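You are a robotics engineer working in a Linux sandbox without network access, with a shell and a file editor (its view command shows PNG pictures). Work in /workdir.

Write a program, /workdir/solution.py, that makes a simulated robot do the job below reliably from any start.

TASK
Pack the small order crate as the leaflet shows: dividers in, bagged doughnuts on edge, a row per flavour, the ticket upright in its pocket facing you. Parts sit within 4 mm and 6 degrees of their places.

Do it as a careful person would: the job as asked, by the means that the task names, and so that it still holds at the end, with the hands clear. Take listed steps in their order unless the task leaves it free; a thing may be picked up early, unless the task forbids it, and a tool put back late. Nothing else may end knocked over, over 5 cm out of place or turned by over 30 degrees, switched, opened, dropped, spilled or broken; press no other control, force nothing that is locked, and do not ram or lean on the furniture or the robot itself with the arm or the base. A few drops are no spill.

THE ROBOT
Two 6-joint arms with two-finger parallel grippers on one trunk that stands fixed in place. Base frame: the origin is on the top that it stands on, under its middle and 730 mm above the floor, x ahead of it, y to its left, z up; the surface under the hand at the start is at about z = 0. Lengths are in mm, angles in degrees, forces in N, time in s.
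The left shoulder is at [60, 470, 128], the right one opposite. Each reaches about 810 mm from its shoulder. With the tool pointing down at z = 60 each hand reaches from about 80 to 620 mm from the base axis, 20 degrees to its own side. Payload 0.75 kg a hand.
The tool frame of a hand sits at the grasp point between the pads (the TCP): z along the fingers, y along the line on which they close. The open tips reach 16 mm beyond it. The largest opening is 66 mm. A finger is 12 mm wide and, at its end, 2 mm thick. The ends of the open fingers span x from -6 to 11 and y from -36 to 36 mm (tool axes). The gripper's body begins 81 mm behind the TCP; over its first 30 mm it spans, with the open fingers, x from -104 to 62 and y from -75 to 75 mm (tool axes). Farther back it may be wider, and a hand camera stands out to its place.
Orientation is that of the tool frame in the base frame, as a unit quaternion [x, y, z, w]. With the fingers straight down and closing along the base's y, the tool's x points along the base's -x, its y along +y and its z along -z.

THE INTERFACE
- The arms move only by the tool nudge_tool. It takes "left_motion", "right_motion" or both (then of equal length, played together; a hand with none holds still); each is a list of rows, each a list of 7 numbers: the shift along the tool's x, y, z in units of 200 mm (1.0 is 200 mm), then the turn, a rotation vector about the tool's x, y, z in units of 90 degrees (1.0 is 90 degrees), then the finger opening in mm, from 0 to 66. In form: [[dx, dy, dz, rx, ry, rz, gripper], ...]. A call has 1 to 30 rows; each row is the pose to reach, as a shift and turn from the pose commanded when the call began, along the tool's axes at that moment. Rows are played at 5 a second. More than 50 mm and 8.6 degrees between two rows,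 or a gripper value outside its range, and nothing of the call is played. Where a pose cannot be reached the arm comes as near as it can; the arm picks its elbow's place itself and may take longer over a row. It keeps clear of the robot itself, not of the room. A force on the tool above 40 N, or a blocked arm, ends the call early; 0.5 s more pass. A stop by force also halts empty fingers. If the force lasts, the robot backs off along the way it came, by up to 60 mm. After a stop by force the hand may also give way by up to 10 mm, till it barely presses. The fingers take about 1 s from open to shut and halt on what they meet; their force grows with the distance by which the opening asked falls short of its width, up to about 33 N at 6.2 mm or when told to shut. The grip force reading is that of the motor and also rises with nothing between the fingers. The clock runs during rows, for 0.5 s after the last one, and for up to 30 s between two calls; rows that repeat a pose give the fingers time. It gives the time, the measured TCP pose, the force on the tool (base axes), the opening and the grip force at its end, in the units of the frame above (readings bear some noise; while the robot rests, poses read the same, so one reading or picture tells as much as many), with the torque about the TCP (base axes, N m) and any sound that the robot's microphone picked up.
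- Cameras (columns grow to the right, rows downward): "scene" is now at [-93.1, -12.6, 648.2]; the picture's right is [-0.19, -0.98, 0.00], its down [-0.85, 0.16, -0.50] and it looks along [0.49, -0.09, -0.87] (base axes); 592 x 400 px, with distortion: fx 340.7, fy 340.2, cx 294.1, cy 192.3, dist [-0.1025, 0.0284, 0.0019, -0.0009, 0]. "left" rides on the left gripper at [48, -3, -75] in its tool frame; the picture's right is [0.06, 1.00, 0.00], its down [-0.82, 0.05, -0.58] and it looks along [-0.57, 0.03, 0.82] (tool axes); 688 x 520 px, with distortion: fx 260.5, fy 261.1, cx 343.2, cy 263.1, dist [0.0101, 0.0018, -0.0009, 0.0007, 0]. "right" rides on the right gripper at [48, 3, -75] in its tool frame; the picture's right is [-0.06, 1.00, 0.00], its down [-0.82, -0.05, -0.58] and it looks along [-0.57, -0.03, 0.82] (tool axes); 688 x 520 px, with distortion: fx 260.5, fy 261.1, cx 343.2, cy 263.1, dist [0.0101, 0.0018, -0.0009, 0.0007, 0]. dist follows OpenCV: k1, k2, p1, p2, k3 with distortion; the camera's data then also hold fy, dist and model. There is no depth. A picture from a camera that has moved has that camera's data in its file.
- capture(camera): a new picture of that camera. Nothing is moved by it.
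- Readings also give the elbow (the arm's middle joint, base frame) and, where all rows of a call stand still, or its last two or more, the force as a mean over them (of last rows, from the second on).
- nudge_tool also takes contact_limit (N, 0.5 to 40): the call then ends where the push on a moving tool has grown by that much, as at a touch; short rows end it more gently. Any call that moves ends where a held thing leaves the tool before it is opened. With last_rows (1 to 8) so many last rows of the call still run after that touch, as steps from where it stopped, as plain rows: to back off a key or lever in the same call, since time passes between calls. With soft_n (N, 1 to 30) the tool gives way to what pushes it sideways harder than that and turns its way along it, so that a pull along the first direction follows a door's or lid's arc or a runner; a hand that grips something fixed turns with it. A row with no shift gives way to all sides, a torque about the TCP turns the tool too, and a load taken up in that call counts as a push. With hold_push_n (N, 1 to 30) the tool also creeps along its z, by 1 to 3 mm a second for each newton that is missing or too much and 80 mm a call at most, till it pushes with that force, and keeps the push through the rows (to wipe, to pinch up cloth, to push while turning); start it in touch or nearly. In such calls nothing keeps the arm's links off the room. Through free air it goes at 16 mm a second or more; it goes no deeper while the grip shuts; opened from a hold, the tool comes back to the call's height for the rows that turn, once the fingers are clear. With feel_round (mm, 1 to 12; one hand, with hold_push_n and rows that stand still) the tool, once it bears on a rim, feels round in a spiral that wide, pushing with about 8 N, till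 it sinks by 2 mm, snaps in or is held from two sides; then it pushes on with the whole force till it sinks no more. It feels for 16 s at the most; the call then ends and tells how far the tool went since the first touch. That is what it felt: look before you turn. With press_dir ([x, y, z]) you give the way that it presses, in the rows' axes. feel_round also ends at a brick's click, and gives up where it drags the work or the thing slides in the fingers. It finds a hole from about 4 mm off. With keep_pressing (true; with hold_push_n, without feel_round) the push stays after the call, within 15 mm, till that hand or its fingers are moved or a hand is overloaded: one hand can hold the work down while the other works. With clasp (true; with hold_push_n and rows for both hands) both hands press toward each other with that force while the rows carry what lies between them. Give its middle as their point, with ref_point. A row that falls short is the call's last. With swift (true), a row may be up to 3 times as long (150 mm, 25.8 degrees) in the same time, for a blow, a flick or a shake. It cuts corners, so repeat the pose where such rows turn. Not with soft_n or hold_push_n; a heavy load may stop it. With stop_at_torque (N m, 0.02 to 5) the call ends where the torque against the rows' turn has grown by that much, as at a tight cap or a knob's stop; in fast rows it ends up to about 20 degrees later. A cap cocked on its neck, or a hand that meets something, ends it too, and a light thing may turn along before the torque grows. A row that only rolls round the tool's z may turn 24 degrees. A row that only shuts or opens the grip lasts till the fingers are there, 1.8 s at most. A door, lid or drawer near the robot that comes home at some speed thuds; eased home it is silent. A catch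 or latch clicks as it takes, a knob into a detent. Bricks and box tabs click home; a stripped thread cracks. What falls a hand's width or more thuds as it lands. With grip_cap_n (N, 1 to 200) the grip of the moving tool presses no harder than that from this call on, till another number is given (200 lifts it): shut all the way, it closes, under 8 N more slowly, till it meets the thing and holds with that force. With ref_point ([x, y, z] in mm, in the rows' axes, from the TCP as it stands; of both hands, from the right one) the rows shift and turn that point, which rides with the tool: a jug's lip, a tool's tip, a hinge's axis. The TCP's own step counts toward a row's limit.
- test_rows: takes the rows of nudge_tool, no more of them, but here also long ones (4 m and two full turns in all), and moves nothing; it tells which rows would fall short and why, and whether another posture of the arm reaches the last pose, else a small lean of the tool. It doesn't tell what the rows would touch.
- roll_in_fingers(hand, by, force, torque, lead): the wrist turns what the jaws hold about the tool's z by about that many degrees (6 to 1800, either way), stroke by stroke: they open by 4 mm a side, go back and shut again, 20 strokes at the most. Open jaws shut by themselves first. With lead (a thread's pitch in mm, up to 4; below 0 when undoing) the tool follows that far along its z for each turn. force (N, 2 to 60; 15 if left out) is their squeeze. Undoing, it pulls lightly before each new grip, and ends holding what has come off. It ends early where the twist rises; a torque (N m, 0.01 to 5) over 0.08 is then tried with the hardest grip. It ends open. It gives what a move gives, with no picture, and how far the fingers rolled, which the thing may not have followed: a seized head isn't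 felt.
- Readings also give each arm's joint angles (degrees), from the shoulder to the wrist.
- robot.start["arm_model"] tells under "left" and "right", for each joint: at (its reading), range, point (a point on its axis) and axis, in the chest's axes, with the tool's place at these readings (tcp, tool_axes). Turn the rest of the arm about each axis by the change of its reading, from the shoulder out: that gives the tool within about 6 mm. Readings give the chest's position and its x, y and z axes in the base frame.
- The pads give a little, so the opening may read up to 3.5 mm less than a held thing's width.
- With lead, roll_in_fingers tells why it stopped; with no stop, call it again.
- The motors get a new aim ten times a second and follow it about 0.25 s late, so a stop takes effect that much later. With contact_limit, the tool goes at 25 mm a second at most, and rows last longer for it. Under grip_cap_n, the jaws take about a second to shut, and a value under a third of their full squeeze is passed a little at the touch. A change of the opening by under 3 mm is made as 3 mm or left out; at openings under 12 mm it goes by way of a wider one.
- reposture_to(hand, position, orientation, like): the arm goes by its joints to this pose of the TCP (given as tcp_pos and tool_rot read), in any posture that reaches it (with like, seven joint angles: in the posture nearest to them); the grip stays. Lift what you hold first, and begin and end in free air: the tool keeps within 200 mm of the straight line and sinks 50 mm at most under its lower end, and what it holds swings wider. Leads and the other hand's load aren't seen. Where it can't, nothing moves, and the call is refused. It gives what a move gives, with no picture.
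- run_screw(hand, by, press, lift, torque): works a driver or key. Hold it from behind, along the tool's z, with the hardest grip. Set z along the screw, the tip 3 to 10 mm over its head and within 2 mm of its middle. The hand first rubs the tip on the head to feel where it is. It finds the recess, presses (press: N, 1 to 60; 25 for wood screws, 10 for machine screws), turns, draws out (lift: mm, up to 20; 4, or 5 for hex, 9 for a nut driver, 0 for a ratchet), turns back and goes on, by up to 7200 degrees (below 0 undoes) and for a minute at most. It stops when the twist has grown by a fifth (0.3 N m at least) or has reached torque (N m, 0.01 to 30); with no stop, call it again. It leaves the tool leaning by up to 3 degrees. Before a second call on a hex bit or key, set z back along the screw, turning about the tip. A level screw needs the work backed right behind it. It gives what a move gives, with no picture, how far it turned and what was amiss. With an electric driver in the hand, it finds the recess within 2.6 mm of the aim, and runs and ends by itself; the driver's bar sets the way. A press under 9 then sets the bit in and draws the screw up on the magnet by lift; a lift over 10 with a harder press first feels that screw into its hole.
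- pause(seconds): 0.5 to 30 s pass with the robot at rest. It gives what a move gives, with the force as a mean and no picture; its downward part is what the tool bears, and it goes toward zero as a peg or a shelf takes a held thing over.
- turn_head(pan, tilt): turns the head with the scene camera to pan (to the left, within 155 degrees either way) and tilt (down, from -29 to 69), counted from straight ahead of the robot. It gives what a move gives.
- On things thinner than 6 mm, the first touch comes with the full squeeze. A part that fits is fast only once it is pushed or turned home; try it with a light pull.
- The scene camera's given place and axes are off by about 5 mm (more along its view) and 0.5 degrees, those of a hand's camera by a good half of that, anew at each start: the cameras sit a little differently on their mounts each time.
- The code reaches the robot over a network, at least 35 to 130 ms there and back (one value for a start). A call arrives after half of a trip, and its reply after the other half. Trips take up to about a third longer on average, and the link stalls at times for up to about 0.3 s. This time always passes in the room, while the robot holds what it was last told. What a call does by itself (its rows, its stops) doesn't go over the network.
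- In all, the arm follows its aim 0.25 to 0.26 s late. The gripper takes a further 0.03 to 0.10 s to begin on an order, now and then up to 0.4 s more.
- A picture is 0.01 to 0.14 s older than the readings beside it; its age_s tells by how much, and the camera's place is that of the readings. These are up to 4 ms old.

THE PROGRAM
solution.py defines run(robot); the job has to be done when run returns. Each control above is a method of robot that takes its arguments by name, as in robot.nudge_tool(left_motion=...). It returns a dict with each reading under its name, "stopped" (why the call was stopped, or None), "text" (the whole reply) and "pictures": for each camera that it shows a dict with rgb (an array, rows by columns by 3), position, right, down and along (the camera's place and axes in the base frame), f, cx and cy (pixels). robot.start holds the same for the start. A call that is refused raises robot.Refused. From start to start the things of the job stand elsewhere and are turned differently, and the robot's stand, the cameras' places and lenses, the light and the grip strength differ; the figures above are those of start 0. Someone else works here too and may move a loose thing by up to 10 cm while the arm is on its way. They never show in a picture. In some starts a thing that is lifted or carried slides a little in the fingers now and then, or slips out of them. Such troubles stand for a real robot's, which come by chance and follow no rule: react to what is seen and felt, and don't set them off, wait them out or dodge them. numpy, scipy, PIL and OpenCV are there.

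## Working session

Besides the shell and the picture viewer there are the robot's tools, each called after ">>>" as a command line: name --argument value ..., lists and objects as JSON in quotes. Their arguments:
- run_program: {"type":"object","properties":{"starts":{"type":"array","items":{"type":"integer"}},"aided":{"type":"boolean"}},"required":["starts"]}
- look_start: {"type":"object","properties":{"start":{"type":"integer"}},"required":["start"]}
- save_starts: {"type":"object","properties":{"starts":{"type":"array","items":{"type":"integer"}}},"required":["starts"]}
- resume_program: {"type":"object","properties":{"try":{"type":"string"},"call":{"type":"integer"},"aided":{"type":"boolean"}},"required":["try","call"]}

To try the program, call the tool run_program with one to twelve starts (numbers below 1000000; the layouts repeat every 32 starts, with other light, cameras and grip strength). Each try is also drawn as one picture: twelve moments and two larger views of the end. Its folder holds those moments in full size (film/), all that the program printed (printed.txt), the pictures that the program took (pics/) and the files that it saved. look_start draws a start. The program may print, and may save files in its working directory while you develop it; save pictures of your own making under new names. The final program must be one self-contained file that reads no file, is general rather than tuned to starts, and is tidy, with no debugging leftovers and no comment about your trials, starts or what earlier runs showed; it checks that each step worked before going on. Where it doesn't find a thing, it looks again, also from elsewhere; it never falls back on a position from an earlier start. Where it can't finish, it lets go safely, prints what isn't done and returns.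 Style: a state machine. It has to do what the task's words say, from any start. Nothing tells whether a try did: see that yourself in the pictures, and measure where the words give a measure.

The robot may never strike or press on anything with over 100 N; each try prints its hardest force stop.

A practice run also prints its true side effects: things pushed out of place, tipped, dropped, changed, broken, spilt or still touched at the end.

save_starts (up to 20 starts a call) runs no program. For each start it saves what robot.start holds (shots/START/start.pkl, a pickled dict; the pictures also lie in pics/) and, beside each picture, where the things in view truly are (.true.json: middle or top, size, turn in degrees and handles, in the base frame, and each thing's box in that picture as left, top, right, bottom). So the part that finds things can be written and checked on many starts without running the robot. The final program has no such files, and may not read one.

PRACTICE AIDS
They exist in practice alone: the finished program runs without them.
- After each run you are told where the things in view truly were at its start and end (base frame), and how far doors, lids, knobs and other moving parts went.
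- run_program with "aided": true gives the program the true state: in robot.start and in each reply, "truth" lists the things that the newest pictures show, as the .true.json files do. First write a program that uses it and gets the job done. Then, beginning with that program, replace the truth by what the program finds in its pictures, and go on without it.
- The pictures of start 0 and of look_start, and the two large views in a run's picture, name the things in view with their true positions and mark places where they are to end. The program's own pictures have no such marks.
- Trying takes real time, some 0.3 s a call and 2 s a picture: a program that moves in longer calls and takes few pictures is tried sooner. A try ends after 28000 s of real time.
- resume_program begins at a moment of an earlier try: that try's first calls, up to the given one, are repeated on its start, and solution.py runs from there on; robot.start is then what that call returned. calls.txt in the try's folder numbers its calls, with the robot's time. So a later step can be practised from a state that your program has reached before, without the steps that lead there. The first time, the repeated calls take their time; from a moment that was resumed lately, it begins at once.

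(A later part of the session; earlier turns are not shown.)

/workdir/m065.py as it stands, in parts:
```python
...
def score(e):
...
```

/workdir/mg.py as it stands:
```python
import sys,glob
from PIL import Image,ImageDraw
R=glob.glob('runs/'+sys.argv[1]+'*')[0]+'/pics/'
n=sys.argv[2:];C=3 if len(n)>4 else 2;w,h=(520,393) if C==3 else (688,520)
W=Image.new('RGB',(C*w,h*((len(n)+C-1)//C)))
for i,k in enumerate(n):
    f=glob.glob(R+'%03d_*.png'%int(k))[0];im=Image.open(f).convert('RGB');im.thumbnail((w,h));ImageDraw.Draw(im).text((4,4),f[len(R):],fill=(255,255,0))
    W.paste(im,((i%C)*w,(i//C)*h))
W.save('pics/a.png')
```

>>> run_program --starts '[398,401,402,404,405,407,408,411,416,419,420,452]'

```text
start 398: the program ran to its end; ended at 1096 s after 539 calls; force stops 0; side effects: none; picture: runs/069_start398/film.png
truly, at the start (base frame, mm): small order crate middle [301.0, -6.0, 37.0], turned 11.0 degrees; sealed strawberry doughnut middle [80.0, 176.0, 36.0], turned 45.0 degrees; sealed strawberry doughnut middle [389.0, 273.0, 40.0], turned 91.0 degrees; sealed strawberry doughnut middle [368.0, -216.0, 40.0], turned -108.0 degrees; sealed chocolate doughnut middle [500.0, 365.0, 36.0], turned -165.0 degrees; sealed chocolate doughnut middle [467.0, 173.0, 36.0], turned -20.0 degrees; sealed chocolate doughnut middle [153.0, -350.0, 36.0], turned 95.0 degrees; sealed pineapple doughnut middle [516.0, 263.0, 36.0], turned 47.0 degrees; sealed pineapple doughnut middle [90.0, -194.0, 36.0], turned 166.0 degrees; sealed pineapple doughnut middle [219.0, -514.0, 36.0], turned -76.0 degrees; crate divider middle [328.0, -402.0, 46.0], turned -90.0 degrees; crate divider middle [328.0, -442.0, 46.0], turned -90.0 degrees; order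 ticket middle [283.0, 384.0, 39.0], turned -89.0 degrees; piston middle [448.0, 550.0, 62.0], turned -90.0 degrees; pump barrel middle [448.0, 630.0, 38.0], turned -90.0 degrees; return spring middle [378.0, 550.0, 15.0], turned -90.0 degrees
truly, at the end (base frame, mm): small order crate middle [251.0, -2.0, 37.0], turned -90.0 degrees; sealed strawberry doughnut middle [302.0, 82.0, 40.0], turned -89.0 degrees; sealed strawberry doughnut middle [246.0, 83.0, 40.0], turned -90.0 degrees; sealed strawberry doughnut middle [190.0, 80.0, 40.0], turned -90.0 degrees; sealed chocolate doughnut middle [247.0, -1.0, 40.0], turned 90.0 degrees; sealed chocolate doughnut middle [304.0, -2.0, 40.0], turned 91.0 degrees; sealed chocolate doughnut middle [190.0, -1.0, 40.0], turned -90.0 degrees; sealed pineapple doughnut middle [190.0, -84.0, 40.0], turned -90.0 degrees; sealed pineapple doughnut middle [248.0, -84.0, 40.0], turned 90.0 degrees; sealed pineapple doughnut middle [305.0, -85.0, 40.0], turned -90.0 degrees; crate divider middle [247.0, -43.0, 42.0], turned -90.0 degrees; crate divider middle [247.0, 40.0, 42.0], turned -90.0 degrees; order ticket middle [346.0, -1.0, 79.0], turned -90.0 degrees; piston middle [448.0, 550.0, 62.0], turned -90.0 degrees; return spring middle [378.0, 550.0, 15.0], turned -90.0 degrees; plunger knob middle [316.0, 550.0, 15.0], turned -90.0 degrees
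Trouble in the state grasp: the left arm was stopped (stopped: stopped in row 9 (left hand): the held thing left the tool; the commanded pose is now the measured one).
Trouble in the state grasp: the right arm was stopped (stopped: stopped in row 7 (right hand): the held thing left the tool; the commanded pose is now the measured one).
The crate is packed.

start 401: the program ran to its end; ended at 2618 s after 971 calls; force stops 0; side effects: none; picture: runs/069_start401/film.png
truly, at the start (base frame, mm): small order crate middle [209.0, -47.0, 37.0], turned 176.0 degrees; sealed strawberry doughnut middle [216.0, 145.0, 40.0], turned -92.0 degrees; sealed strawberry doughnut middle [402.0, 416.0, 36.0], turned -53.0 degrees; sealed strawberry doughnut middle [402.0, 42.0, 36.0], turned -176.0 degrees; sealed chocolate doughnut middle [49.0, 328.0, 36.0], turned -31.0 degrees; sealed chocolate doughnut middle [356.0, 335.0, 36.0], turned 3.0 degrees; sealed chocolate doughnut middle [396.0, -115.0, 36.0], turned -147.0 degrees; sealed pineapple doughnut middle [97.0, 230.0, 36.0], turned 135.0 degrees; sealed pineapple doughnut middle [75.0, -200.0, 36.0], turned -170.0 degrees; sealed pineapple doughnut middle [80.0, -327.0, 36.0], turned -146.0 degrees; crate divider middle [309.0, -416.0, 46.0], turned -65.0 degrees; crate divider middle [326.0, -452.0, 46.0], turned -65.0 degrees; order ticket middle [251.0, 363.0, 39.0], turned -88.0 degrees; sealed blueberry doughnut middle [273.0, 142.0, 40.0], turned -92.0 degrees; divider holder middle [317.0, -434.0, 13.0], turned -65.0 degrees; sealed blueberry doughnut middle [335.0, -309.0, 40.0], turned -90.0 degrees
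truly, at the end (base frame, mm): small order crate middle [243.0, -40.0, 37.0], turned -92.0 degrees; sealed strawberry doughnut middle [178.0, 43.0, 41.0], turned 88.0 degrees; sealed strawberry doughnut middle [236.0, 44.0, 36.0], turned 88.0 degrees; sealed strawberry doughnut middle [488.0, 325.0, 36.0], turned 180.0 degrees; sealed chocolate doughnut middle [49.0, 328.0, 36.0], turned -31.0 degrees; sealed chocolate doughnut middle [356.0, 335.0, 36.0], turned 3.0 degrees; sealed chocolate doughnut middle [396.0, -115.0, 36.0], turned -147.0 degrees; sealed pineapple doughnut middle [97.0, 230.0, 36.0], turned 135.0 degrees; sealed pineapple doughnut middle [75.0, -200.0, 36.0], turned -170.0 degrees; sealed pineapple doughnut middle [80.0, -327.0, 36.0], turned -146.0 degrees; crate divider middle [239.0, -81.0, 42.0], turned -92.0 degrees; crate divider middle [240.0, 1.0, 42.0], turned -92.0 degrees; order ticket middle [251.0, 363.0, 39.0], turned -88.0 degrees; piston middle [398.0, 550.0, 62.0], turned -90.0 degrees; divider holder middle [317.0, -434.0, 13.0], turned -65.0 degrees; pump barrel middle [398.0, 630.0, 38.0], turned -90.0 degrees
Trouble in the state align: the left arm was stopped (stopped: stopped in row 30 (left hand): the held thing left the tool; the commanded pose is now the measured one).
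Trouble in the state inspect: the middle strawberry doughnut is not in its place.
Trouble in the state grasp: the fingers landed on the strawberry.
Trouble in the state set_down: the strawberry has left the fingers.
Trouble in the state set_down: the strawberry has left the fingers.
Trouble in the state set_down: the strawberry has left the fingers.
Trouble in the state set_down: the strawberry has left the fingers.
Trouble in the state set_down: the strawberry has left the fingers.
Trouble in the state set_down: the strawberry has left the fingers.
Trouble in the state choose: no arm can make the next move.
Trouble in the state choose: no arm can make the next move.
Trouble in the state choose: no arm can make the next move.
Trouble in the state choose: no arm can make the next move.
Trouble in the state choose: no arm can make the next move.
Trouble in the state choose: no arm can make the next move.
Not done: the near strawberry doughnut, the middle strawberry doughnut, the far strawberry doughnut, the near chocolate doughnut, the middle chocolate doughnut, the far chocolate doughnut, the near pineapple doughnut, the middle pineapple doughnut, the far pineapple doughnut, the ticket.

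start 402: the program ran to its end; ended at 916 s after 462 calls; force stops 0; side effects: none; picture: runs/069_start402/film.png
truly, at the start (base frame, mm): small order crate middle [239.0, -183.0, 37.0], turned 170.0 degrees; sealed strawberry doughnut middle [187.0, 107.0, 36.0], turned -80.0 degrees; sealed strawberry doughnut middle [456.0, -154.0, 36.0], turned 80.0 degrees; sealed strawberry doughnut middle [381.0, -661.0, 36.0], turned -16.0 degrees; sealed chocolate doughnut middle [429.0, 204.0, 36.0], turned 12.0 degrees; sealed chocolate doughnut middle [113.0, -17.0, 36.0], turned 167.0 degrees; sealed chocolate doughnut middle [472.0, -316.0, 36.0], turned 116.0 degrees; sealed pineapple doughnut middle [466.0, 23.0, 36.0], turned -178.0 degrees; sealed pineapple doughnut middle [148.0, -346.0, 36.0], turned -78.0 degrees; sealed pineapple doughnut middle [328.0, -459.0, 40.0], turned -90.0 degrees; crate divider middle [261.0, -544.0, 46.0], turned -95.0 degrees; crate divider middle [257.0, -584.0, 46.0], turned -95.0 degrees; order ticket middle [193.0, 220.0, 39.0], turned -85.0 degrees; sealed blueberry doughnut middle [385.0, -459.0, 40.0], turned -90.0 degrees; pump barrel middle [448.0, 480.0, 38.0], turned -90.0 degrees; piston middle [448.0, 400.0, 62.0], turned -90.0 degrees
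truly, at the end (base frame, mm): small order crate middle [284.0, -187.0, 37.0], turned -90.0 degrees; sealed strawberry doughnut middle [280.0, -103.0, 40.0], turned -90.0 degrees; sealed strawberry doughnut middle [224.0, -103.0, 40.0], turned 89.0 degrees; sealed strawberry doughnut middle [339.0, -104.0, 40.0], turned 90.0 degrees; sealed chocolate doughnut middle [338.0, -188.0, 40.0], turned -91.0 degrees; sealed chocolate doughnut middle [223.0, -186.0, 40.0], turned 89.0 degrees; sealed chocolate doughnut middle [280.0, -186.0, 40.0], turned -91.0 degrees; sealed pineapple doughnut middle [337.0, -270.0, 40.0], turned 89.0 degrees; sealed pineapple doughnut middle [223.0, -270.0, 40.0], turned 89.0 degrees; sealed pineapple doughnut middle [280.0, -270.0, 40.0], turned 90.0 degrees; crate divider middle [281.0, -229.0, 42.0], turned -90.0 degrees; crate divider middle [281.0, -146.0, 42.0], turned -90.0 degrees; order ticket middle [379.0, -187.0, 79.0], turned -90.0 degrees; sealed blueberry doughnut middle [385.0, -459.0, 40.0], turned -90.0 degrees; pump barrel middle [448.0, 480.0, 38.0], turned -90.0 degrees; piston middle [448.0, 400.0, 62.0], turned -90.0 degrees
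The crate is packed.

start 404: the program ran to its end; ended at 811 s after 400 calls; force stops 0; side effects: none; picture: runs/069_start404/film.png
truly, at the start (base frame, mm): small order crate middle [252.0, -96.0, 37.0], turned -5.0 degrees; sealed strawberry doughnut middle [146.0, 150.0, 36.0], turned 124.0 degrees; sealed strawberry doughnut middle [458.0, 308.0, 36.0], turned -123.0 degrees; sealed strawberry doughnut middle [455.0, -360.0, 36.0], turned -101.0 degrees; sealed chocolate doughnut middle [254.0, 399.0, 36.0], turned 122.0 degrees; sealed chocolate doughnut middle [371.0, 122.0, 40.0], turned -87.0 degrees; sealed chocolate doughnut middle [361.0, -571.0, 36.0], turned 90.0 degrees; sealed pineapple doughnut middle [461.0, 124.0, 36.0], turned -39.0 degrees; sealed pineapple doughnut middle [447.0, -258.0, 36.0], turned 73.0 degrees; sealed pineapple doughnut middle [139.0, -286.0, 36.0], turned 170.0 degrees; crate divider middle [367.0, -447.0, 46.0], turned -89.0 degrees; crate divider middle [367.0, -487.0, 46.0], turned -89.0 degrees; order ticket middle [174.0, 348.0, 39.0], turned -75.0 degrees; piston middle [448.0, 500.0, 62.0], turned -90.0 degrees; return spring middle [378.0, 500.0, 15.0], turned -90.0 degrees; plunger knob middle [316.0, 500.0, 15.0], turned -90.0 degrees
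truly, at the end (base frame, mm): small order crate middle [193.0, -76.0, 37.0], turned -90.0 degrees; sealed strawberry doughnut middle [130.0, 7.0, 40.0], turned 90.0 degrees; sealed strawberry doughnut middle [190.0, 6.0, 40.0], turned 89.0 degrees; sealed strawberry doughnut middle [247.0, 7.0, 40.0], turned -90.0 degrees; sealed chocolate doughnut middle [132.0, -75.0, 40.0], turned -89.0 degrees; sealed chocolate doughnut middle [189.0, -76.0, 40.0], turned 90.0 degrees; sealed chocolate doughnut middle [246.0, -77.0, 40.0], turned 90.0 degrees; sealed pineapple doughnut middle [188.0, -159.0, 40.0], turned -90.0 degrees; sealed pineapple doughnut middle [247.0, -160.0, 40.0], turned -90.0 degrees; sealed pineapple doughnut middle [133.0, -160.0, 40.0], turned 90.0 degrees; crate divider middle [189.0, -118.0, 42.0], turned -90.0 degrees; crate divider middle [190.0, -34.0, 42.0], turned -90.0 degrees; order ticket middle [288.0, -76.0, 79.0], turned -90.0 degrees; sealed blueberry doughnut middle [385.0, -359.0, 40.0], turned -90.0 degrees; divider holder middle [367.0, -467.0, 13.0], turned -89.0 degrees; piston holder middle [448.0, 500.0, 11.0], turned -90.0 degrees
The crate is packed.

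start 405: the program ran to its end; ended at 859 s after 417 calls; force stops 0; side effects: none; picture: runs/069_start405/film.png
truly, at the start (base frame, mm): small order crate middle [280.0, -26.0, 37.0], turned -167.0 degrees; sealed strawberry doughnut middle [403.0, 230.0, 36.0], turned 101.0 degrees; sealed strawberry doughnut middle [41.0, 172.0, 36.0], turned 1.0 degrees; sealed strawberry doughnut middle [147.0, -324.0, 36.0], turned -153.0 degrees; sealed chocolate doughnut middle [221.0, 269.0, 40.0], turned -90.0 degrees; sealed chocolate doughnut middle [120.0, 322.0, 36.0], turned -156.0 degrees; sealed chocolate doughnut middle [74.0, -214.0, 36.0], turned -1.0 degrees; sealed pineapple doughnut middle [278.0, 269.0, 40.0], turned -90.0 degrees; sealed pineapple doughnut middle [272.0, -218.0, 40.0], turned -94.0 degrees; sealed pineapple doughnut middle [324.0, -305.0, 40.0], turned -94.0 degrees; crate divider middle [415.0, -430.0, 46.0], turned -125.0 degrees; crate divider middle [392.0, -463.0, 46.0], turned -125.0 degrees; order ticket middle [333.0, 382.0, 39.0], turned -74.0 degrees; sealed blueberry doughnut middle [380.0, -309.0, 40.0], turned -94.0 degrees; ribbed steel tray middle [326.0, -264.0, 8.0], turned -94.0 degrees; sealed blueberry doughnut middle [278.0, 185.0, 40.0], turned -90.0 degrees
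truly, at the end (base frame, mm): small order crate middle [256.0, -18.0, 37.0], turned -91.0 degrees; sealed strawberry doughnut middle [253.0, 64.0, 40.0], turned -91.0 degrees; sealed strawberry doughnut middle [311.0, 65.0, 40.0], turned -91.0 degrees; sealed strawberry doughnut middle [195.0, 66.0, 40.0], turned 90.0 degrees; sealed chocolate doughnut middle [195.0, -18.0, 40.0], turned 88.0 degrees; sealed chocolate doughnut middle [310.0, -19.0, 40.0], turned 89.0 degrees; sealed chocolate doughnut middle [252.0, -16.0, 40.0], turned -90.0 degrees; sealed pineapple doughnut middle [250.0, -100.0, 40.0], turned 89.0 degrees; sealed pineapple doughnut middle [194.0, -100.0, 40.0], turned -91.0 degrees; sealed pineapple doughnut middle [309.0, -100.0, 40.0], turned 90.0 degrees; crate divider middle [252.0, 23.0, 42.0], turned 89.0 degrees; crate divider middle [252.0, -59.0, 42.0], turned 89.0 degrees; order ticket middle [351.0, -19.0, 79.0], turned -91.0 degrees; piston middle [398.0, 550.0, 62.0], turned -90.0 degrees; divider holder middle [404.0, -446.0, 13.0], turned -125.0 degrees; pump barrel middle [398.0, 630.0, 38.0], turned -90.0 degrees
The crate is packed.

start 407: the program ran to its end; ended at 1233 s after 580 calls; force stops 0; side effects: none; picture: runs/069_start407/film.png
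truly, at the start (base frame, mm): small order crate middle [180.0, -279.0, 37.0], turned -17.0 degrees; sealed strawberry doughnut middle [409.0, -247.0, 36.0], turned 42.0 degrees; sealed strawberry doughnut middle [504.0, -53.0, 36.0], turned -76.0 degrees; sealed strawberry doughnut middle [365.0, -479.0, 40.0], turned -85.0 degrees; sealed chocolate doughnut middle [180.0, 141.0, 36.0], turned 109.0 degrees; sealed chocolate doughnut middle [108.0, -84.0, 36.0], turned -33.0 degrees; sealed chocolate doughnut middle [315.0, -567.0, 40.0], turned -85.0 degrees; sealed pineapple doughnut middle [418.0, -168.0, 36.0], turned -173.0 degrees; sealed pineapple doughnut middle [423.0, -354.0, 36.0], turned -162.0 degrees; sealed pineapple doughnut middle [199.0, -515.0, 36.0], turned 56.0 degrees; crate divider middle [237.0, -689.0, 46.0], turned -87.0 degrees; crate divider middle [239.0, -729.0, 46.0], turned -87.0 degrees; order ticket middle [308.0, 183.0, 39.0], turned -81.0 degrees; sealed blueberry doughnut middle [429.0, -558.0, 40.0], turned -85.0 degrees; pump barrel middle [448.0, 380.0, 38.0], turned -90.0 degrees; ribbed steel tray middle [369.0, -521.0, 8.0], turned -85.0 degrees
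truly, at the end (base frame, mm): small order crate middle [258.0, -249.0, 37.0], turned -91.0 degrees; sealed strawberry doughnut middle [198.0, -166.0, 40.0], turned 89.0 degrees; sealed strawberry doughnut middle [258.0, -169.0, 40.0], turned -92.0 degrees; sealed strawberry doughnut middle [312.0, -165.0, 40.0], turned 89.0 degrees; sealed chocolate doughnut middle [255.0, -247.0, 40.0], turned -91.0 degrees; sealed chocolate doughnut middle [198.0, -248.0, 40.0], turned 89.0 degrees; sealed chocolate doughnut middle [313.0, -248.0, 40.0], turned 88.0 degrees; sealed pineapple doughnut middle [197.0, -331.0, 40.0], turned 88.0 degrees; sealed pineapple doughnut middle [254.0, -331.0, 40.0], turned 88.0 degrees; sealed pineapple doughnut middle [312.0, -331.0, 40.0], turned 89.0 degrees; crate divider middle [255.0, -290.0, 42.0], turned -91.0 degrees; crate divider middle [256.0, -208.0, 42.0], turned -91.0 degrees; order ticket middle [353.0, -252.0, 79.0], turned -90.0 degrees; sealed blueberry doughnut middle [429.0, -558.0, 40.0], turned -85.0 degrees; pump barrel middle [448.0, 380.0, 38.0], turned -90.0 degrees; ribbed steel tray middle [369.0, -521.0, 8.0], turned -85.0 degrees
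Trouble in the state grasp: the fingers landed on the pineapple.
Trouble in the state grasp: the fingers landed on the pineapple.
Trouble in the state grasp: the fingers landed on the pineapple.
The crate is packed.

start 408: the program ran to its end; ended at 920 s after 422 calls; force stops 0; side effects: none; picture: runs/069_start408/film.png
truly, at the start (base frame, mm): small order crate middle [203.0, -9.0, 37.0], turned 87.0 degrees; sealed strawberry doughnut middle [472.0, 187.0, 36.0], turned -112.0 degrees; sealed strawberry doughnut middle [377.0, 61.0, 36.0], turned -33.0 degrees; sealed strawberry doughnut middle [466.0, -63.0, 36.0], turned 89.0 degrees; sealed chocolate doughnut middle [251.0, 382.0, 36.0], turned -92.0 degrees; sealed chocolate doughnut middle [428.0, 419.0, 36.0], turned 138.0 degrees; sealed chocolate doughnut middle [137.0, -202.0, 36.0], turned 79.0 degrees; sealed pineapple doughnut middle [109.0, 208.0, 36.0], turned 17.0 degrees; sealed pineapple doughnut middle [475.0, -272.0, 36.0], turned -9.0 degrees; sealed pineapple doughnut middle [382.0, -85.0, 36.0], turned -128.0 degrees; crate divider middle [377.0, -431.0, 46.0], turned -115.0 degrees; crate divider middle [361.0, -467.0, 46.0], turned -115.0 degrees; order ticket middle [324.0, 430.0, 39.0], turned -90.0 degrees; sealed blueberry doughnut middle [328.0, 185.0, 40.0], turned -90.0 degrees; ribbed steel tray middle [328.0, 227.0, 8.0], turned -90.0 degrees; ribbed steel tray middle [328.0, -267.0, 8.0], turned -90.0 degrees
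truly, at the end (base frame, mm): small order crate middle [218.0, -15.0, 37.0], turned -90.0 degrees; sealed strawberry doughnut middle [158.0, 68.0, 40.0], turned 90.0 degrees; sealed strawberry doughnut middle [214.0, 68.0, 40.0], turned -90.0 degrees; sealed strawberry doughnut middle [270.0, 70.0, 40.0], turned 90.0 degrees; sealed chocolate doughnut middle [158.0, -14.0, 40.0], turned 90.0 degrees; sealed chocolate doughnut middle [271.0, -15.0, 40.0], turned -90.0 degrees; sealed chocolate doughnut middle [215.0, -14.0, 40.0], turned 90.0 degrees; sealed pineapple doughnut middle [158.0, -96.0, 40.0], turned -90.0 degrees; sealed pineapple doughnut middle [271.0, -97.0, 40.0], turned 90.0 degrees; sealed pineapple doughnut middle [213.0, -99.0, 40.0], turned 90.0 degrees; crate divider middle [215.0, 27.0, 42.0], turned 90.0 degrees; crate divider middle [214.0, -56.0, 42.0], turned 90.0 degrees; order ticket middle [313.0, -15.0, 79.0], turned -90.0 degrees; piston middle [448.0, 550.0, 62.0], turned -90.0 degrees; divider holder middle [369.0, -448.0, 13.0], turned -115.0 degrees; return spring middle [378.0, 550.0, 15.0], turned -90.0 degrees
Trouble in the state grasp: the crate is not where it was.
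The crate is packed.

start 411: the program ran to its end; ended at 795 s after 403 calls; force stops 0; side effects: none; picture: runs/069_start411/film.png
truly, at the start (base frame, mm): small order crate middle [220.0, -81.0, 37.0], turned 175.0 degrees; sealed strawberry doughnut middle [221.0, 135.0, 40.0], turned -90.0 degrees; sealed strawberry doughnut middle [434.0, 264.0, 36.0], turned -145.0 degrees; sealed strawberry doughnut middle [412.0, -68.0, 36.0], turned -89.0 degrees; sealed chocolate doughnut middle [451.0, 178.0, 36.0], turned 168.0 degrees; sealed chocolate doughnut middle [421.0, 21.0, 36.0], turned -87.0 degrees; sealed chocolate doughnut middle [72.0, -262.0, 36.0], turned -116.0 degrees; sealed pineapple doughnut middle [103.0, 177.0, 36.0], turned -95.0 degrees; sealed pineapple doughnut middle [241.0, -279.0, 40.0], turned -84.0 degrees; sealed pineapple doughnut middle [307.0, -356.0, 40.0], turned -84.0 degrees; crate divider middle [386.0, -455.0, 46.0], turned -80.0 degrees; crate divider middle [393.0, -494.0, 46.0], turned -80.0 degrees; order ticket middle [289.0, 376.0, 39.0], turned -107.0 degrees; sealed blueberry doughnut middle [363.0, -350.0, 40.0], turned -84.0 degrees; sealed blueberry doughnut middle [278.0, 135.0, 40.0], turned -90.0 degrees; divider holder middle [389.0, -475.0, 13.0], turned -80.0 degrees
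truly, at the end (base frame, mm): small order crate middle [222.0, -63.0, 37.0], turned -90.0 degrees; sealed strawberry doughnut middle [218.0, 20.0, 40.0], turned 90.0 degrees; sealed strawberry doughnut middle [274.0, 20.0, 40.0], turned 89.0 degrees; sealed strawberry doughnut middle [161.0, 19.0, 40.0], turned -90.0 degrees; sealed chocolate doughnut middle [218.0, -65.0, 40.0], turned 91.0 degrees; sealed chocolate doughnut middle [161.0, -64.0, 40.0], turned -90.0 degrees; sealed chocolate doughnut middle [276.0, -62.0, 40.0], turned 90.0 degrees; sealed pineapple doughnut middle [277.0, -146.0, 40.0], turned -88.0 degrees; sealed pineapple doughnut middle [162.0, -146.0, 40.0], turned -90.0 degrees; sealed pineapple doughnut middle [219.0, -145.0, 40.0], turned 90.0 degrees; crate divider middle [218.0, -105.0, 42.0], turned -90.0 degrees; crate divider middle [219.0, -22.0, 42.0], turned -90.0 degrees; order ticket middle [317.0, -64.0, 79.0], turned -90.0 degrees; piston middle [398.0, 500.0, 62.0], turned -90.0 degrees; pump barrel middle [398.0, 580.0, 38.0], turned -90.0 degrees; sealed blueberry doughnut middle [363.0, -350.0, 40.0], turned -84.0 degrees
The crate is packed.

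start 416: the program ran to its end; ended at 789 s after 401 calls; force stops 0; side effects: none; picture: runs/069_start416/film.png
truly, at the start (base frame, mm): small order crate middle [377.0, -121.0, 37.0], turned -1.0 degrees; sealed strawberry doughnut middle [173.0, 273.0, 36.0], turned 36.0 degrees; sealed strawberry doughnut middle [187.0, -7.0, 36.0], turned -21.0 degrees; sealed strawberry doughnut middle [345.0, -287.0, 40.0], turned -89.0 degrees; sealed chocolate doughnut middle [464.0, 123.0, 36.0], turned -135.0 degrees; sealed chocolate doughnut middle [385.0, 135.0, 40.0], turned -90.0 degrees; sealed chocolate doughnut middle [310.0, -578.0, 36.0], turned 148.0 degrees; sealed pineapple doughnut middle [451.0, 339.0, 36.0], turned -1.0 degrees; sealed pineapple doughnut middle [166.0, -147.0, 36.0], turned -153.0 degrees; sealed pineapple doughnut middle [119.0, -338.0, 36.0], turned -62.0 degrees; crate divider middle [315.0, -459.0, 46.0], turned -100.0 degrees; crate divider middle [307.0, -498.0, 46.0], turned -100.0 degrees; order ticket middle [229.0, 370.0, 39.0], turned -112.0 degrees; piston middle [448.0, 500.0, 62.0], turned -90.0 degrees; return spring middle [378.0, 500.0, 15.0], turned -90.0 degrees; sealed blueberry doughnut middle [403.0, -370.0, 40.0], turned -89.0 degrees
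truly, at the end (base frame, mm): small order crate middle [365.0, -57.0, 37.0], turned -90.0 degrees; sealed strawberry doughnut middle [420.0, 28.0, 40.0], turned -90.0 degrees; sealed strawberry doughnut middle [360.0, 29.0, 40.0], turned 90.0 degrees; sealed strawberry doughnut middle [304.0, 26.0, 40.0], turned -90.0 degrees; sealed chocolate doughnut middle [362.0, -56.0, 40.0], turned 90.0 degrees; sealed chocolate doughnut middle [305.0, -56.0, 40.0], turned -91.0 degrees; sealed chocolate doughnut middle [419.0, -57.0, 40.0], turned -90.0 degrees; sealed pineapple doughnut middle [303.0, -141.0, 40.0], turned -90.0 degrees; sealed pineapple doughnut middle [361.0, -139.0, 40.0], turned 90.0 degrees; sealed pineapple doughnut middle [419.0, -139.0, 40.0], turned 90.0 degrees; crate divider middle [361.0, -15.0, 42.0], turned -90.0 degrees; crate divider middle [362.0, -98.0, 42.0], turned 90.0 degrees; order ticket middle [459.0, -56.0, 79.0], turned -90.0 degrees; piston middle [448.0, 500.0, 62.0], turned -90.0 degrees; sealed blueberry doughnut middle [403.0, -370.0, 40.0], turned -89.0 degrees; pump barrel middle [448.0, 580.0, 38.0], turned -90.0 degrees
The crate is packed.

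start 419: the program ran to its end; ended at 879 s after 436 calls; force stops 0; side effects: none; picture: runs/069_start419/film.png
truly, at the start (base frame, mm): small order crate middle [212.0, -173.0, 37.0], turned 178.0 degrees; sealed strawberry doughnut middle [117.0, 122.0, 36.0], turned 103.0 degrees; sealed strawberry doughnut middle [196.0, 241.0, 36.0], turned -63.0 degrees; sealed strawberry doughnut middle [462.0, -361.0, 36.0], turned -45.0 degrees; sealed chocolate doughnut middle [271.0, 119.0, 40.0], turned -90.0 degrees; sealed chocolate doughnut middle [504.0, 133.0, 36.0], turned -103.0 degrees; sealed chocolate doughnut middle [141.0, -345.0, 36.0], turned -17.0 degrees; sealed pineapple doughnut middle [129.0, 15.0, 36.0], turned -54.0 degrees; sealed pineapple doughnut middle [419.0, -232.0, 36.0], turned 125.0 degrees; sealed pineapple doughnut middle [328.0, -459.0, 40.0], turned -90.0 degrees; crate divider middle [264.0, -593.0, 46.0], turned -120.0 degrees; crate divider middle [245.0, -628.0, 46.0], turned -120.0 degrees; order ticket middle [328.0, 226.0, 39.0], turned -109.0 degrees; pump barrel middle [448.0, 480.0, 38.0], turned -90.0 degrees; piston middle [448.0, 400.0, 62.0], turned -90.0 degrees; barrel cap middle [363.0, 480.0, 8.0], turned -90.0 degrees
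truly, at the end (base frame, mm): small order crate middle [270.0, -147.0, 37.0], turned -89.0 degrees; sealed strawberry doughnut middle [264.0, -66.0, 40.0], turned -90.0 degrees; sealed strawberry doughnut middle [211.0, -66.0, 40.0], turned -90.0 degrees; sealed strawberry doughnut middle [323.0, -63.0, 40.0], turned 91.0 degrees; sealed chocolate doughnut middle [322.0, -144.0, 40.0], turned 91.0 degrees; sealed chocolate doughnut middle [211.0, -146.0, 40.0], turned -88.0 degrees; sealed chocolate doughnut middle [268.0, -148.0, 40.0], turned -89.0 degrees; sealed pineapple doughnut middle [324.0, -230.0, 40.0], turned 90.0 degrees; sealed pineapple doughnut middle [268.0, -230.0, 40.0], turned -89.0 degrees; sealed pineapple doughnut middle [211.0, -231.0, 40.0], turned 90.0 degrees; crate divider middle [267.0, -106.0, 42.0], turned 91.0 degrees; crate divider middle [268.0, -188.0, 42.0], turned 91.0 degrees; order ticket middle [365.0, -145.0, 79.0], turned -90.0 degrees; pump barrel middle [448.0, 480.0, 38.0], turned -90.0 degrees; piston middle [448.0, 400.0, 62.0], turned -90.0 degrees; sealed blueberry doughnut middle [385.0, -459.0, 40.0], turned -90.0 degrees
The crate is packed.

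start 420: the program ran to its end; ended at 1017 s after 506 calls; force stops 0; side effects: none; picture: runs/069_start420/film.png
truly, at the start (base frame, mm): small order crate middle [369.0, -141.0, 37.0], turned 174.0 degrees; sealed strawberry doughnut middle [108.0, -65.0, 36.0], turned 22.0 degrees; sealed strawberry doughnut middle [499.0, 102.0, 36.0], turned -117.0 degrees; sealed strawberry doughnut middle [354.0, -331.0, 40.0], turned -79.0 degrees; sealed chocolate doughnut middle [156.0, 40.0, 36.0], turned 176.0 degrees; sealed chocolate doughnut middle [160.0, -174.0, 36.0], turned 63.0 degrees; sealed chocolate doughnut middle [133.0, -313.0, 36.0], turned 98.0 degrees; sealed pineapple doughnut middle [358.0, 266.0, 36.0], turned 71.0 degrees; sealed pineapple doughnut middle [298.0, -342.0, 40.0], turned -79.0 degrees; sealed pineapple doughnut middle [370.0, -414.0, 40.0], turned -79.0 degrees; crate divider middle [243.0, -545.0, 46.0], turned -64.0 degrees; crate divider middle [260.0, -581.0, 46.0], turned -64.0 degrees; order ticket middle [275.0, 261.0, 39.0], turned -98.0 degrees; pump barrel middle [448.0, 480.0, 38.0], turned -90.0 degrees; piston middle [448.0, 400.0, 62.0], turned -90.0 degrees; barrel cap middle [363.0, 480.0, 8.0], turned -90.0 degrees
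truly, at the end (base frame, mm): small order crate middle [308.0, -141.0, 37.0], turned -89.0 degrees; sealed strawberry doughnut middle [360.0, -57.0, 40.0], turned -89.0 degrees; sealed strawberry doughnut middle [247.0, -60.0, 40.0], turned 92.0 degrees; sealed strawberry doughnut middle [303.0, -59.0, 40.0], turned 91.0 degrees; sealed chocolate doughnut middle [362.0, -141.0, 40.0], turned 91.0 degrees; sealed chocolate doughnut middle [304.0, -141.0, 40.0], turned -89.0 degrees; sealed chocolate doughnut middle [247.0, -142.0, 40.0], turned -90.0 degrees; sealed pineapple doughnut middle [304.0, -224.0, 40.0], turned -89.0 degrees; sealed pineapple doughnut middle [249.0, -225.0, 40.0], turned 90.0 degrees; sealed pineapple doughnut middle [361.0, -223.0, 40.0], turned 91.0 degrees; crate divider middle [304.0, -183.0, 42.0], turned -89.0 degrees; crate divider middle [304.0, -100.0, 42.0], turned -89.0 degrees; order ticket middle [402.0, -140.0, 79.0], turned -90.0 degrees; pump barrel middle [448.0, 480.0, 38.0], turned -90.0 degrees; piston middle [448.0, 400.0, 62.0], turned -90.0 degrees; sealed blueberry doughnut middle [426.0, -403.0, 40.0], turned -79.0 degrees
Trouble in the state grasp: the chocolate is not where it was.
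The crate is packed.

start 452: the program ran to its end; ended at 1196 s after 551 calls; force stops 0; side effects: none; picture: runs/069_start452/film.png
truly, at the start (base frame, mm): small order crate middle [369.0, -141.0, 37.0], turned 174.0 degrees; sealed strawberry doughnut middle [108.0, -65.0, 36.0], turned 22.0 degrees; sealed strawberry doughnut middle [499.0, 102.0, 36.0], turned -117.0 degrees; sealed strawberry doughnut middle [354.0, -331.0, 40.0], turned -79.0 degrees; sealed chocolate doughnut middle [156.0, 40.0, 36.0], turned 176.0 degrees; sealed chocolate doughnut middle [160.0, -174.0, 36.0], turned 63.0 degrees; sealed chocolate doughnut middle [133.0, -313.0, 36.0], turned 98.0 degrees; sealed pineapple doughnut middle [358.0, 265.0, 36.0], turned 71.0 degrees; sealed pineapple doughnut middle [298.0, -342.0, 40.0], turned -79.0 degrees; sealed pineapple doughnut middle [370.0, -414.0, 40.0], turned -79.0 degrees; crate divider middle [243.0, -545.0, 46.0], turned -64.0 degrees; crate divider middle [260.0, -581.0, 46.0], turned -64.0 degrees; order ticket middle [275.0, 260.0, 39.0], turned -98.0 degrees; pump barrel middle [448.0, 480.0, 38.0], turned -90.0 degrees; piston middle [448.0, 400.0, 62.0], turned -90.0 degrees; barrel cap middle [363.0, 480.0, 8.0], turned -90.0 degrees
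truly, at the end (base frame, mm): small order crate middle [302.0, -150.0, 37.0], turned -90.0 degrees; sealed strawberry doughnut middle [299.0, -68.0, 40.0], turned -90.0 degrees; sealed strawberry doughnut middle [242.0, -69.0, 40.0], turned -90.0 degrees; sealed strawberry doughnut middle [356.0, -67.0, 40.0], turned 90.0 degrees; sealed chocolate doughnut middle [298.0, -150.0, 40.0], turned 90.0 degrees; sealed chocolate doughnut middle [243.0, -149.0, 40.0], turned -91.0 degrees; sealed chocolate doughnut middle [356.0, -151.0, 40.0], turned -90.0 degrees; sealed pineapple doughnut middle [298.0, -233.0, 40.0], turned -90.0 degrees; sealed pineapple doughnut middle [242.0, -233.0, 40.0], turned 90.0 degrees; sealed pineapple doughnut middle [357.0, -234.0, 40.0], turned -90.0 degrees; crate divider middle [299.0, -192.0, 42.0], turned -90.0 degrees; crate divider middle [298.0, -108.0, 42.0], turned -90.0 degrees; order ticket middle [396.0, -150.0, 79.0], turned -90.0 degrees; pump barrel middle [448.0, 480.0, 38.0], turned -90.0 degrees; piston middle [448.0, 400.0, 62.0], turned -90.0 degrees; sealed blueberry doughnut middle [426.0, -403.0, 40.0], turned -79.0 degrees
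Trouble in the state grasp: the fingers missed the crate.
Trouble in the state align: the right arm was stopped (stopped: stopped in row 5 (right hand): the held thing left the tool; the commanded pose is now the measured one).
Trouble in the state grasp: the right arm was stopped (stopped: stopped in row 7 (right hand): the held thing left the tool; the commanded pose is now the measured one).
The crate is packed.
```

```bash
cd /workdir && cmp solution.py solution_067.py && cat > m069.py <<'EOF'
from m065 import score, np
E={
398:[(251,-2,-90),(302,82,-89),(246,83,-90),(190,80,-90),(247,-1,90),(304,-2,91),(190,-1,-90),(190,-84,-90),(248,-84,90),(305,-85,-90),(247,-43,-90),(247,40,-90),(346,-1,-90)],
402:[(284,-187,-90),(280,-103,-90),(224,-103,89),(339,-104,90),(338,-188,-91),(223,-186,89),(280,-186,-91),(337,-270,89),(223,-270,89),(280,-270,90),(281,-229,-90),(281,-146,-90),(379,-187,-90)],
404:[(193,-76,-90),(130,7,90),(190,6,89),(247,7,-90),(132,-75,-89),(189,-76,90),(246,-77,90),(188,-159,-90),(247,-160,-90),(133,-160,90),(189,-118,-90),(190,-34,-90),(288,-76,-90)],
405:[(256,-18,-91),(253,64,-91),(311,65,-91),(195,66,90),(195,-18,88),(310,-19,89),(252,-16,-90),(250,-100,89),(194,-100,-91),(309,-100,90),(252,23,89),(252,-59,89),(351,-19,-91)],
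407:[(258,-249,-91),(198,-166,89),(258,-169,-92),(312,-165,89),(255,-247,-91),(198,-248,89),(313,-248,88),(197,-331,88),(254,-331,88),(312,-331,89),(255,-290,-91),(256,-208,-91),(353,-252,-90)],
408:[(218,-15,-90),(158,68,90),(214,68,-90),(270,70,90),(158,-14,90),(271,-15,-90),(215,-14,90),(158,-96,-90),(271,-97,90),(213,-99,90),(215,27,90),(214,-56,90),(313,-15,-90)],
411:[(222,-63,-90),(218,20,90),(274,20,89),(161,19,-90),(218,-65,91),(161,-64,-90),(276,-62,90),(277,-146,-88),(162,-146,-90),(219,-145,90),(218,-105,-90),(219,-22,-90),(317,-64,-90)],
416:[(365,-57,-90),(420,28,-90),(360,29,90),(304,26,-90),(362,-56,90),(305,-56,-91),(419,-57,-90),(303,-141,-90),(361,-139,90),(419,-139,90),(361,-15,-90),(362,-98,90),(459,-56,-90)],
419:[(270,-147,-89),(264,-66,-90),(211,-66,-90),(323,-63,91),(322,-144,91),(211,-146,-88),(268,-148,-89),(324,-230,90),(268,-230,-89),(211,-231,90),(267,-106,91),(268,-188,91),(365,-145,-90)],
420:[(308,-141,-89),(360,-57,-89),(247,-60,92),(303,-59,91),(362,-141,91),(304,-141,-89),(247,-142,-90),(304,-224,-89),(249,-225,90),(361,-223,91),(304,-183,-89),(304,-100,-89),(402,-140,-90)],
452:[(302,-150,-90),(299,-68,-90),(242,-69,-90),(356,-67,90),(298,-150,90),(243,-149,-91),(356,-151,-90),(298,-233,-90),(242,-233,90),(357,-234,-90),(299,-192,-90),(298,-108,-90),(396,-150,-90)],
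}
for s,e in E.items():
    d,t=score(e); print(s,'worst mm %.1f'%max(d),'worst deg',max(t),np.round(d,1))
EOF
python m069.py; ls runs/069_start401/pics | grep png | sed 's/.png//; s/_scene/s/; s/_left/l/; s/_right/r/' | tr '\n' ' ' | fold -w 220
```

```text
398 worst mm 2.7 worst deg 1 [2.7 2.5 1.1 1.1 0.5 1.1 1.1 1.1 0.5 0.7 0.7 1. ]
402 worst mm 1.5 worst deg 1 [1.1 1.1 1.5 1.1 1.1 1.1 0.5 0.5 0.5 0.7 0.7 0. ]
404 worst mm 2.5 worst deg 1 [2.5 1.1 0.5 1.1 0.5 1.1 1.5 1.1 1.1 0.7 0.7 0. ]
405 worst mm 2.1 worst deg 1 [1.4 0.9 2.  1.2 0.5 2.  1.4 0.1 2.1 1.3 0.5 0.7]
407 worst mm 3.7 worst deg 1 [1.4 3.7 2.2 2.  0.5 2.5 0.9 1.3 2.7 1.3 1.  1.3]
408 worst mm 2.5 worst deg 0 [0.5 0.5 2.5 1.1 0.5 1.1 2.1 1.1 1.8 0.7 0.7 0. ]
411 worst mm 2.1 worst deg 2 [0.5 1.5 1.1 2.1 1.1 1.1 1.5 0.5 1.1 0.7 0.7 1. ]
416 worst mm 3.4 worst deg 1 [2.5 3.4 0.5 1.1 1.1 0.5 1.8 1.1 1.1 0.7 0.7 1.4]
419 worst mm 3.1 worst deg 1 [2.2 3.1 1.  2.5 2.5 1.8 1.3 0.1 0.1 1.3 1.  0.3]
420 worst mm 1.9 worst deg 1 [0.1 1.3 0.9 1.1 0.5 0.5 1.9 0.1 1.9 1.3 0.5 1.2]
452 worst mm 2.1 worst deg 1 [1.1 2.1 0.5 0.5 1.8 1.1 0.5 0.5 1.8 0.7 0.7 1. ]
000l 000r 000s 009s 011s 013s 016r 018r 021r 028l 031l 034l 037l 040l 061l 065r 068r 075r 082r 088r 095r 097r 1001l 1004l 1006l 1009l 100r 1011l 1015r 1017r 1020r 1022r 1025r 1027r 103r 110r 115r 120r 131r 134r 139l 142l
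 148l 153l 159l 165l 169l 172l 178l 184l 194l 200l 203l 206l 212l 223s 225s 227s 230l 232l 234l 236l 239l 257l 259l 261l 264r 266r 270s 272s 274s 278l 280l 282l 286r 289r 306s 308s 310s 312s 314s 316s 318s 320l 322l 325l
 327l 330l 333l 337r 339r 342r 344r 348r 350r 356l 358l 360l 362l 365l 380s 382s 384s 386s 388s 390s 392s 394l 396l 399l 401l 404l 406l 411r 413r 416r 418r 421r 423r 429l 431l 433l 435l 438l 453s 455s 457s 459s 461s 463s
 465s 467l 469l 472l 474l 477l 479l 483r 486r 489r 491r 494r 496r 502l 504l 506l 508l 511l 526s 528s 530s 532s 534s 536s 538s 540l 542l 545l 547l 550l 552l 556r 558r 561r 564r 567r 569r 574l 577l 579l 581l 584l 598s 600s
 602s 604s 606s 608s 610s 612l 614l 617l 619l 622l 624l 628r 630r 633r 635r 639r 641r 646l 648l 650l 652l 655l 670s 672s 674s 676s 678s 680s 682s 684l 686l 689l 691l 694l 696l 700r 702r 705r 707r 710r 712r 718l 720l 722l
 725l 728l 743s 745s 747s 749s 751s 753s 755s 757l 759l 762l 764l 767l 769l 773r 775r 778r 780r 783r 785r 791l 793l 795l 798s 800s 802s 804s 806s 808s 810s 812l 814l 817l 819l 822l 824l 828r 830r 833r 835r 838r 840r 845s
 847s 849s 851s 853s 855s 857s 859l 861l 864l 866l 869l 871l 875r 877r 880r 882r 885r 887r 892s 894s 896s 898s 900s 902s 904s 906l 908l 911l 913l 916l 918l 922r 924r 927r 929r 932r 934r 939s 941s 943s 945s 947s 949s 951s
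 953l 955l 958l 960l 963l 965l 969r 971r 974r 976r 979r 981r 985s 987s 989s 991s 993s 995s 997s 999l 
```

View /workdir/runs/069_start401/film.png

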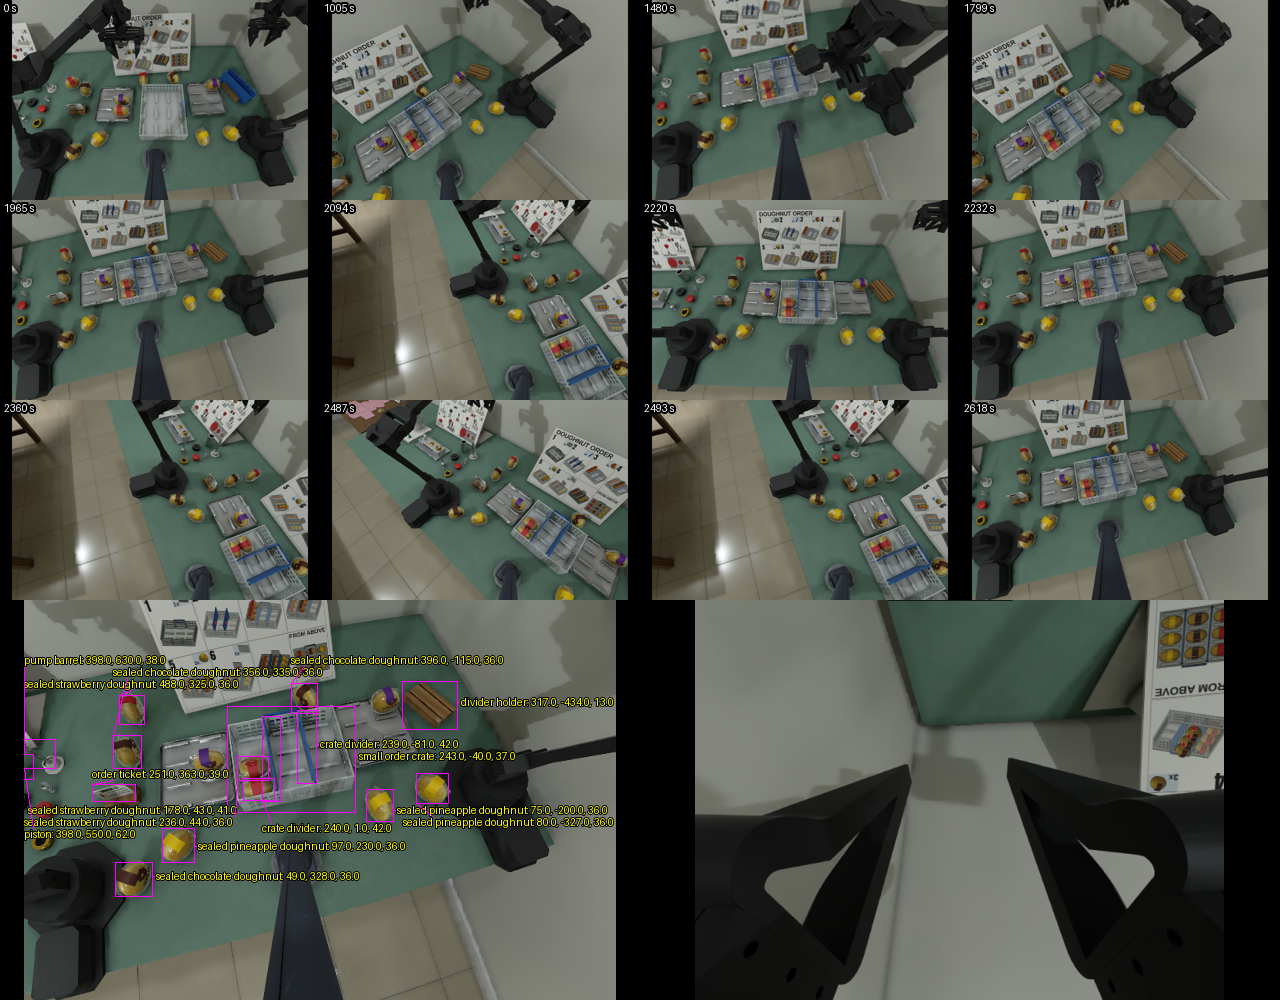

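```bash
cd /workdir && python mg.py 069_start401 212 259 282 289 358 365 438 584 795 && awk '$1>=195 && $1<=365' runs/069_start401/calls.txt | awk '{printf "%s:%s ", $1,substr($4,1,1)} END{print ""}' | fold -w 220
```

```text
195:n 196:c 197:n 198:c 199:n 200:c 201:n 202:c 203:t 204:n 205:c 206:n 207:n 208:n 209:n 210:n 211:n 212:n 213:n 214:n 215:n 216:n 217:n 218:n 219:n 220:n 221:c 222:n 223:c 224:n 225:c 226:n 227:n 228:c 229:n 230:c 231:
n 232:t 233:c 234:t 235:c 236:t 237:c 238:n 239:n 240:c 241:n 242:c 243:n 244:c 245:n 246:n 247:n 248:c 249:t 250:n 251:c 252:n 253:n 254:n 255:r 256:n 257:r 258:n 259:r 260:n 261:p 262:n 263:n 264:n 265:n 266:t 267:c 26
8:t 269:c 270:t 271:c 272:t 273:c 274:t 275:c 276:t 277:c 278:t 279:c 280:n 281:c 282:n 283:c 284:n 285:n 286:c 287:n 288:c 289:n 290:n 291:c 292:n 293:c 294:n 295:n 296:n 297:c 298:n 299:c 300:n 301:n 302:c 303:n 304:c 
305:n 306:n 307:c 308:n 309:c 310:n 311:n 312:n 313:n 314:c 315:n 316:c 317:n 318:c 319:n 320:c 321:t 322:n 323:c 324:n 325:n 326:n 327:n 328:n 329:n 330:n 331:n 332:n 333:p 334:n 335:n 336:t 337:c 338:t 339:c 340:t 341:
c 342:t 343:c 344:t 345:c 346:t 347:c 348:t 349:c 350:n 351:c 352:n 353:c 354:n 355:n 356:c 357:n 358:c 359:n 360:n 361:c 362:n 363:c 364:n 365:n 
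```

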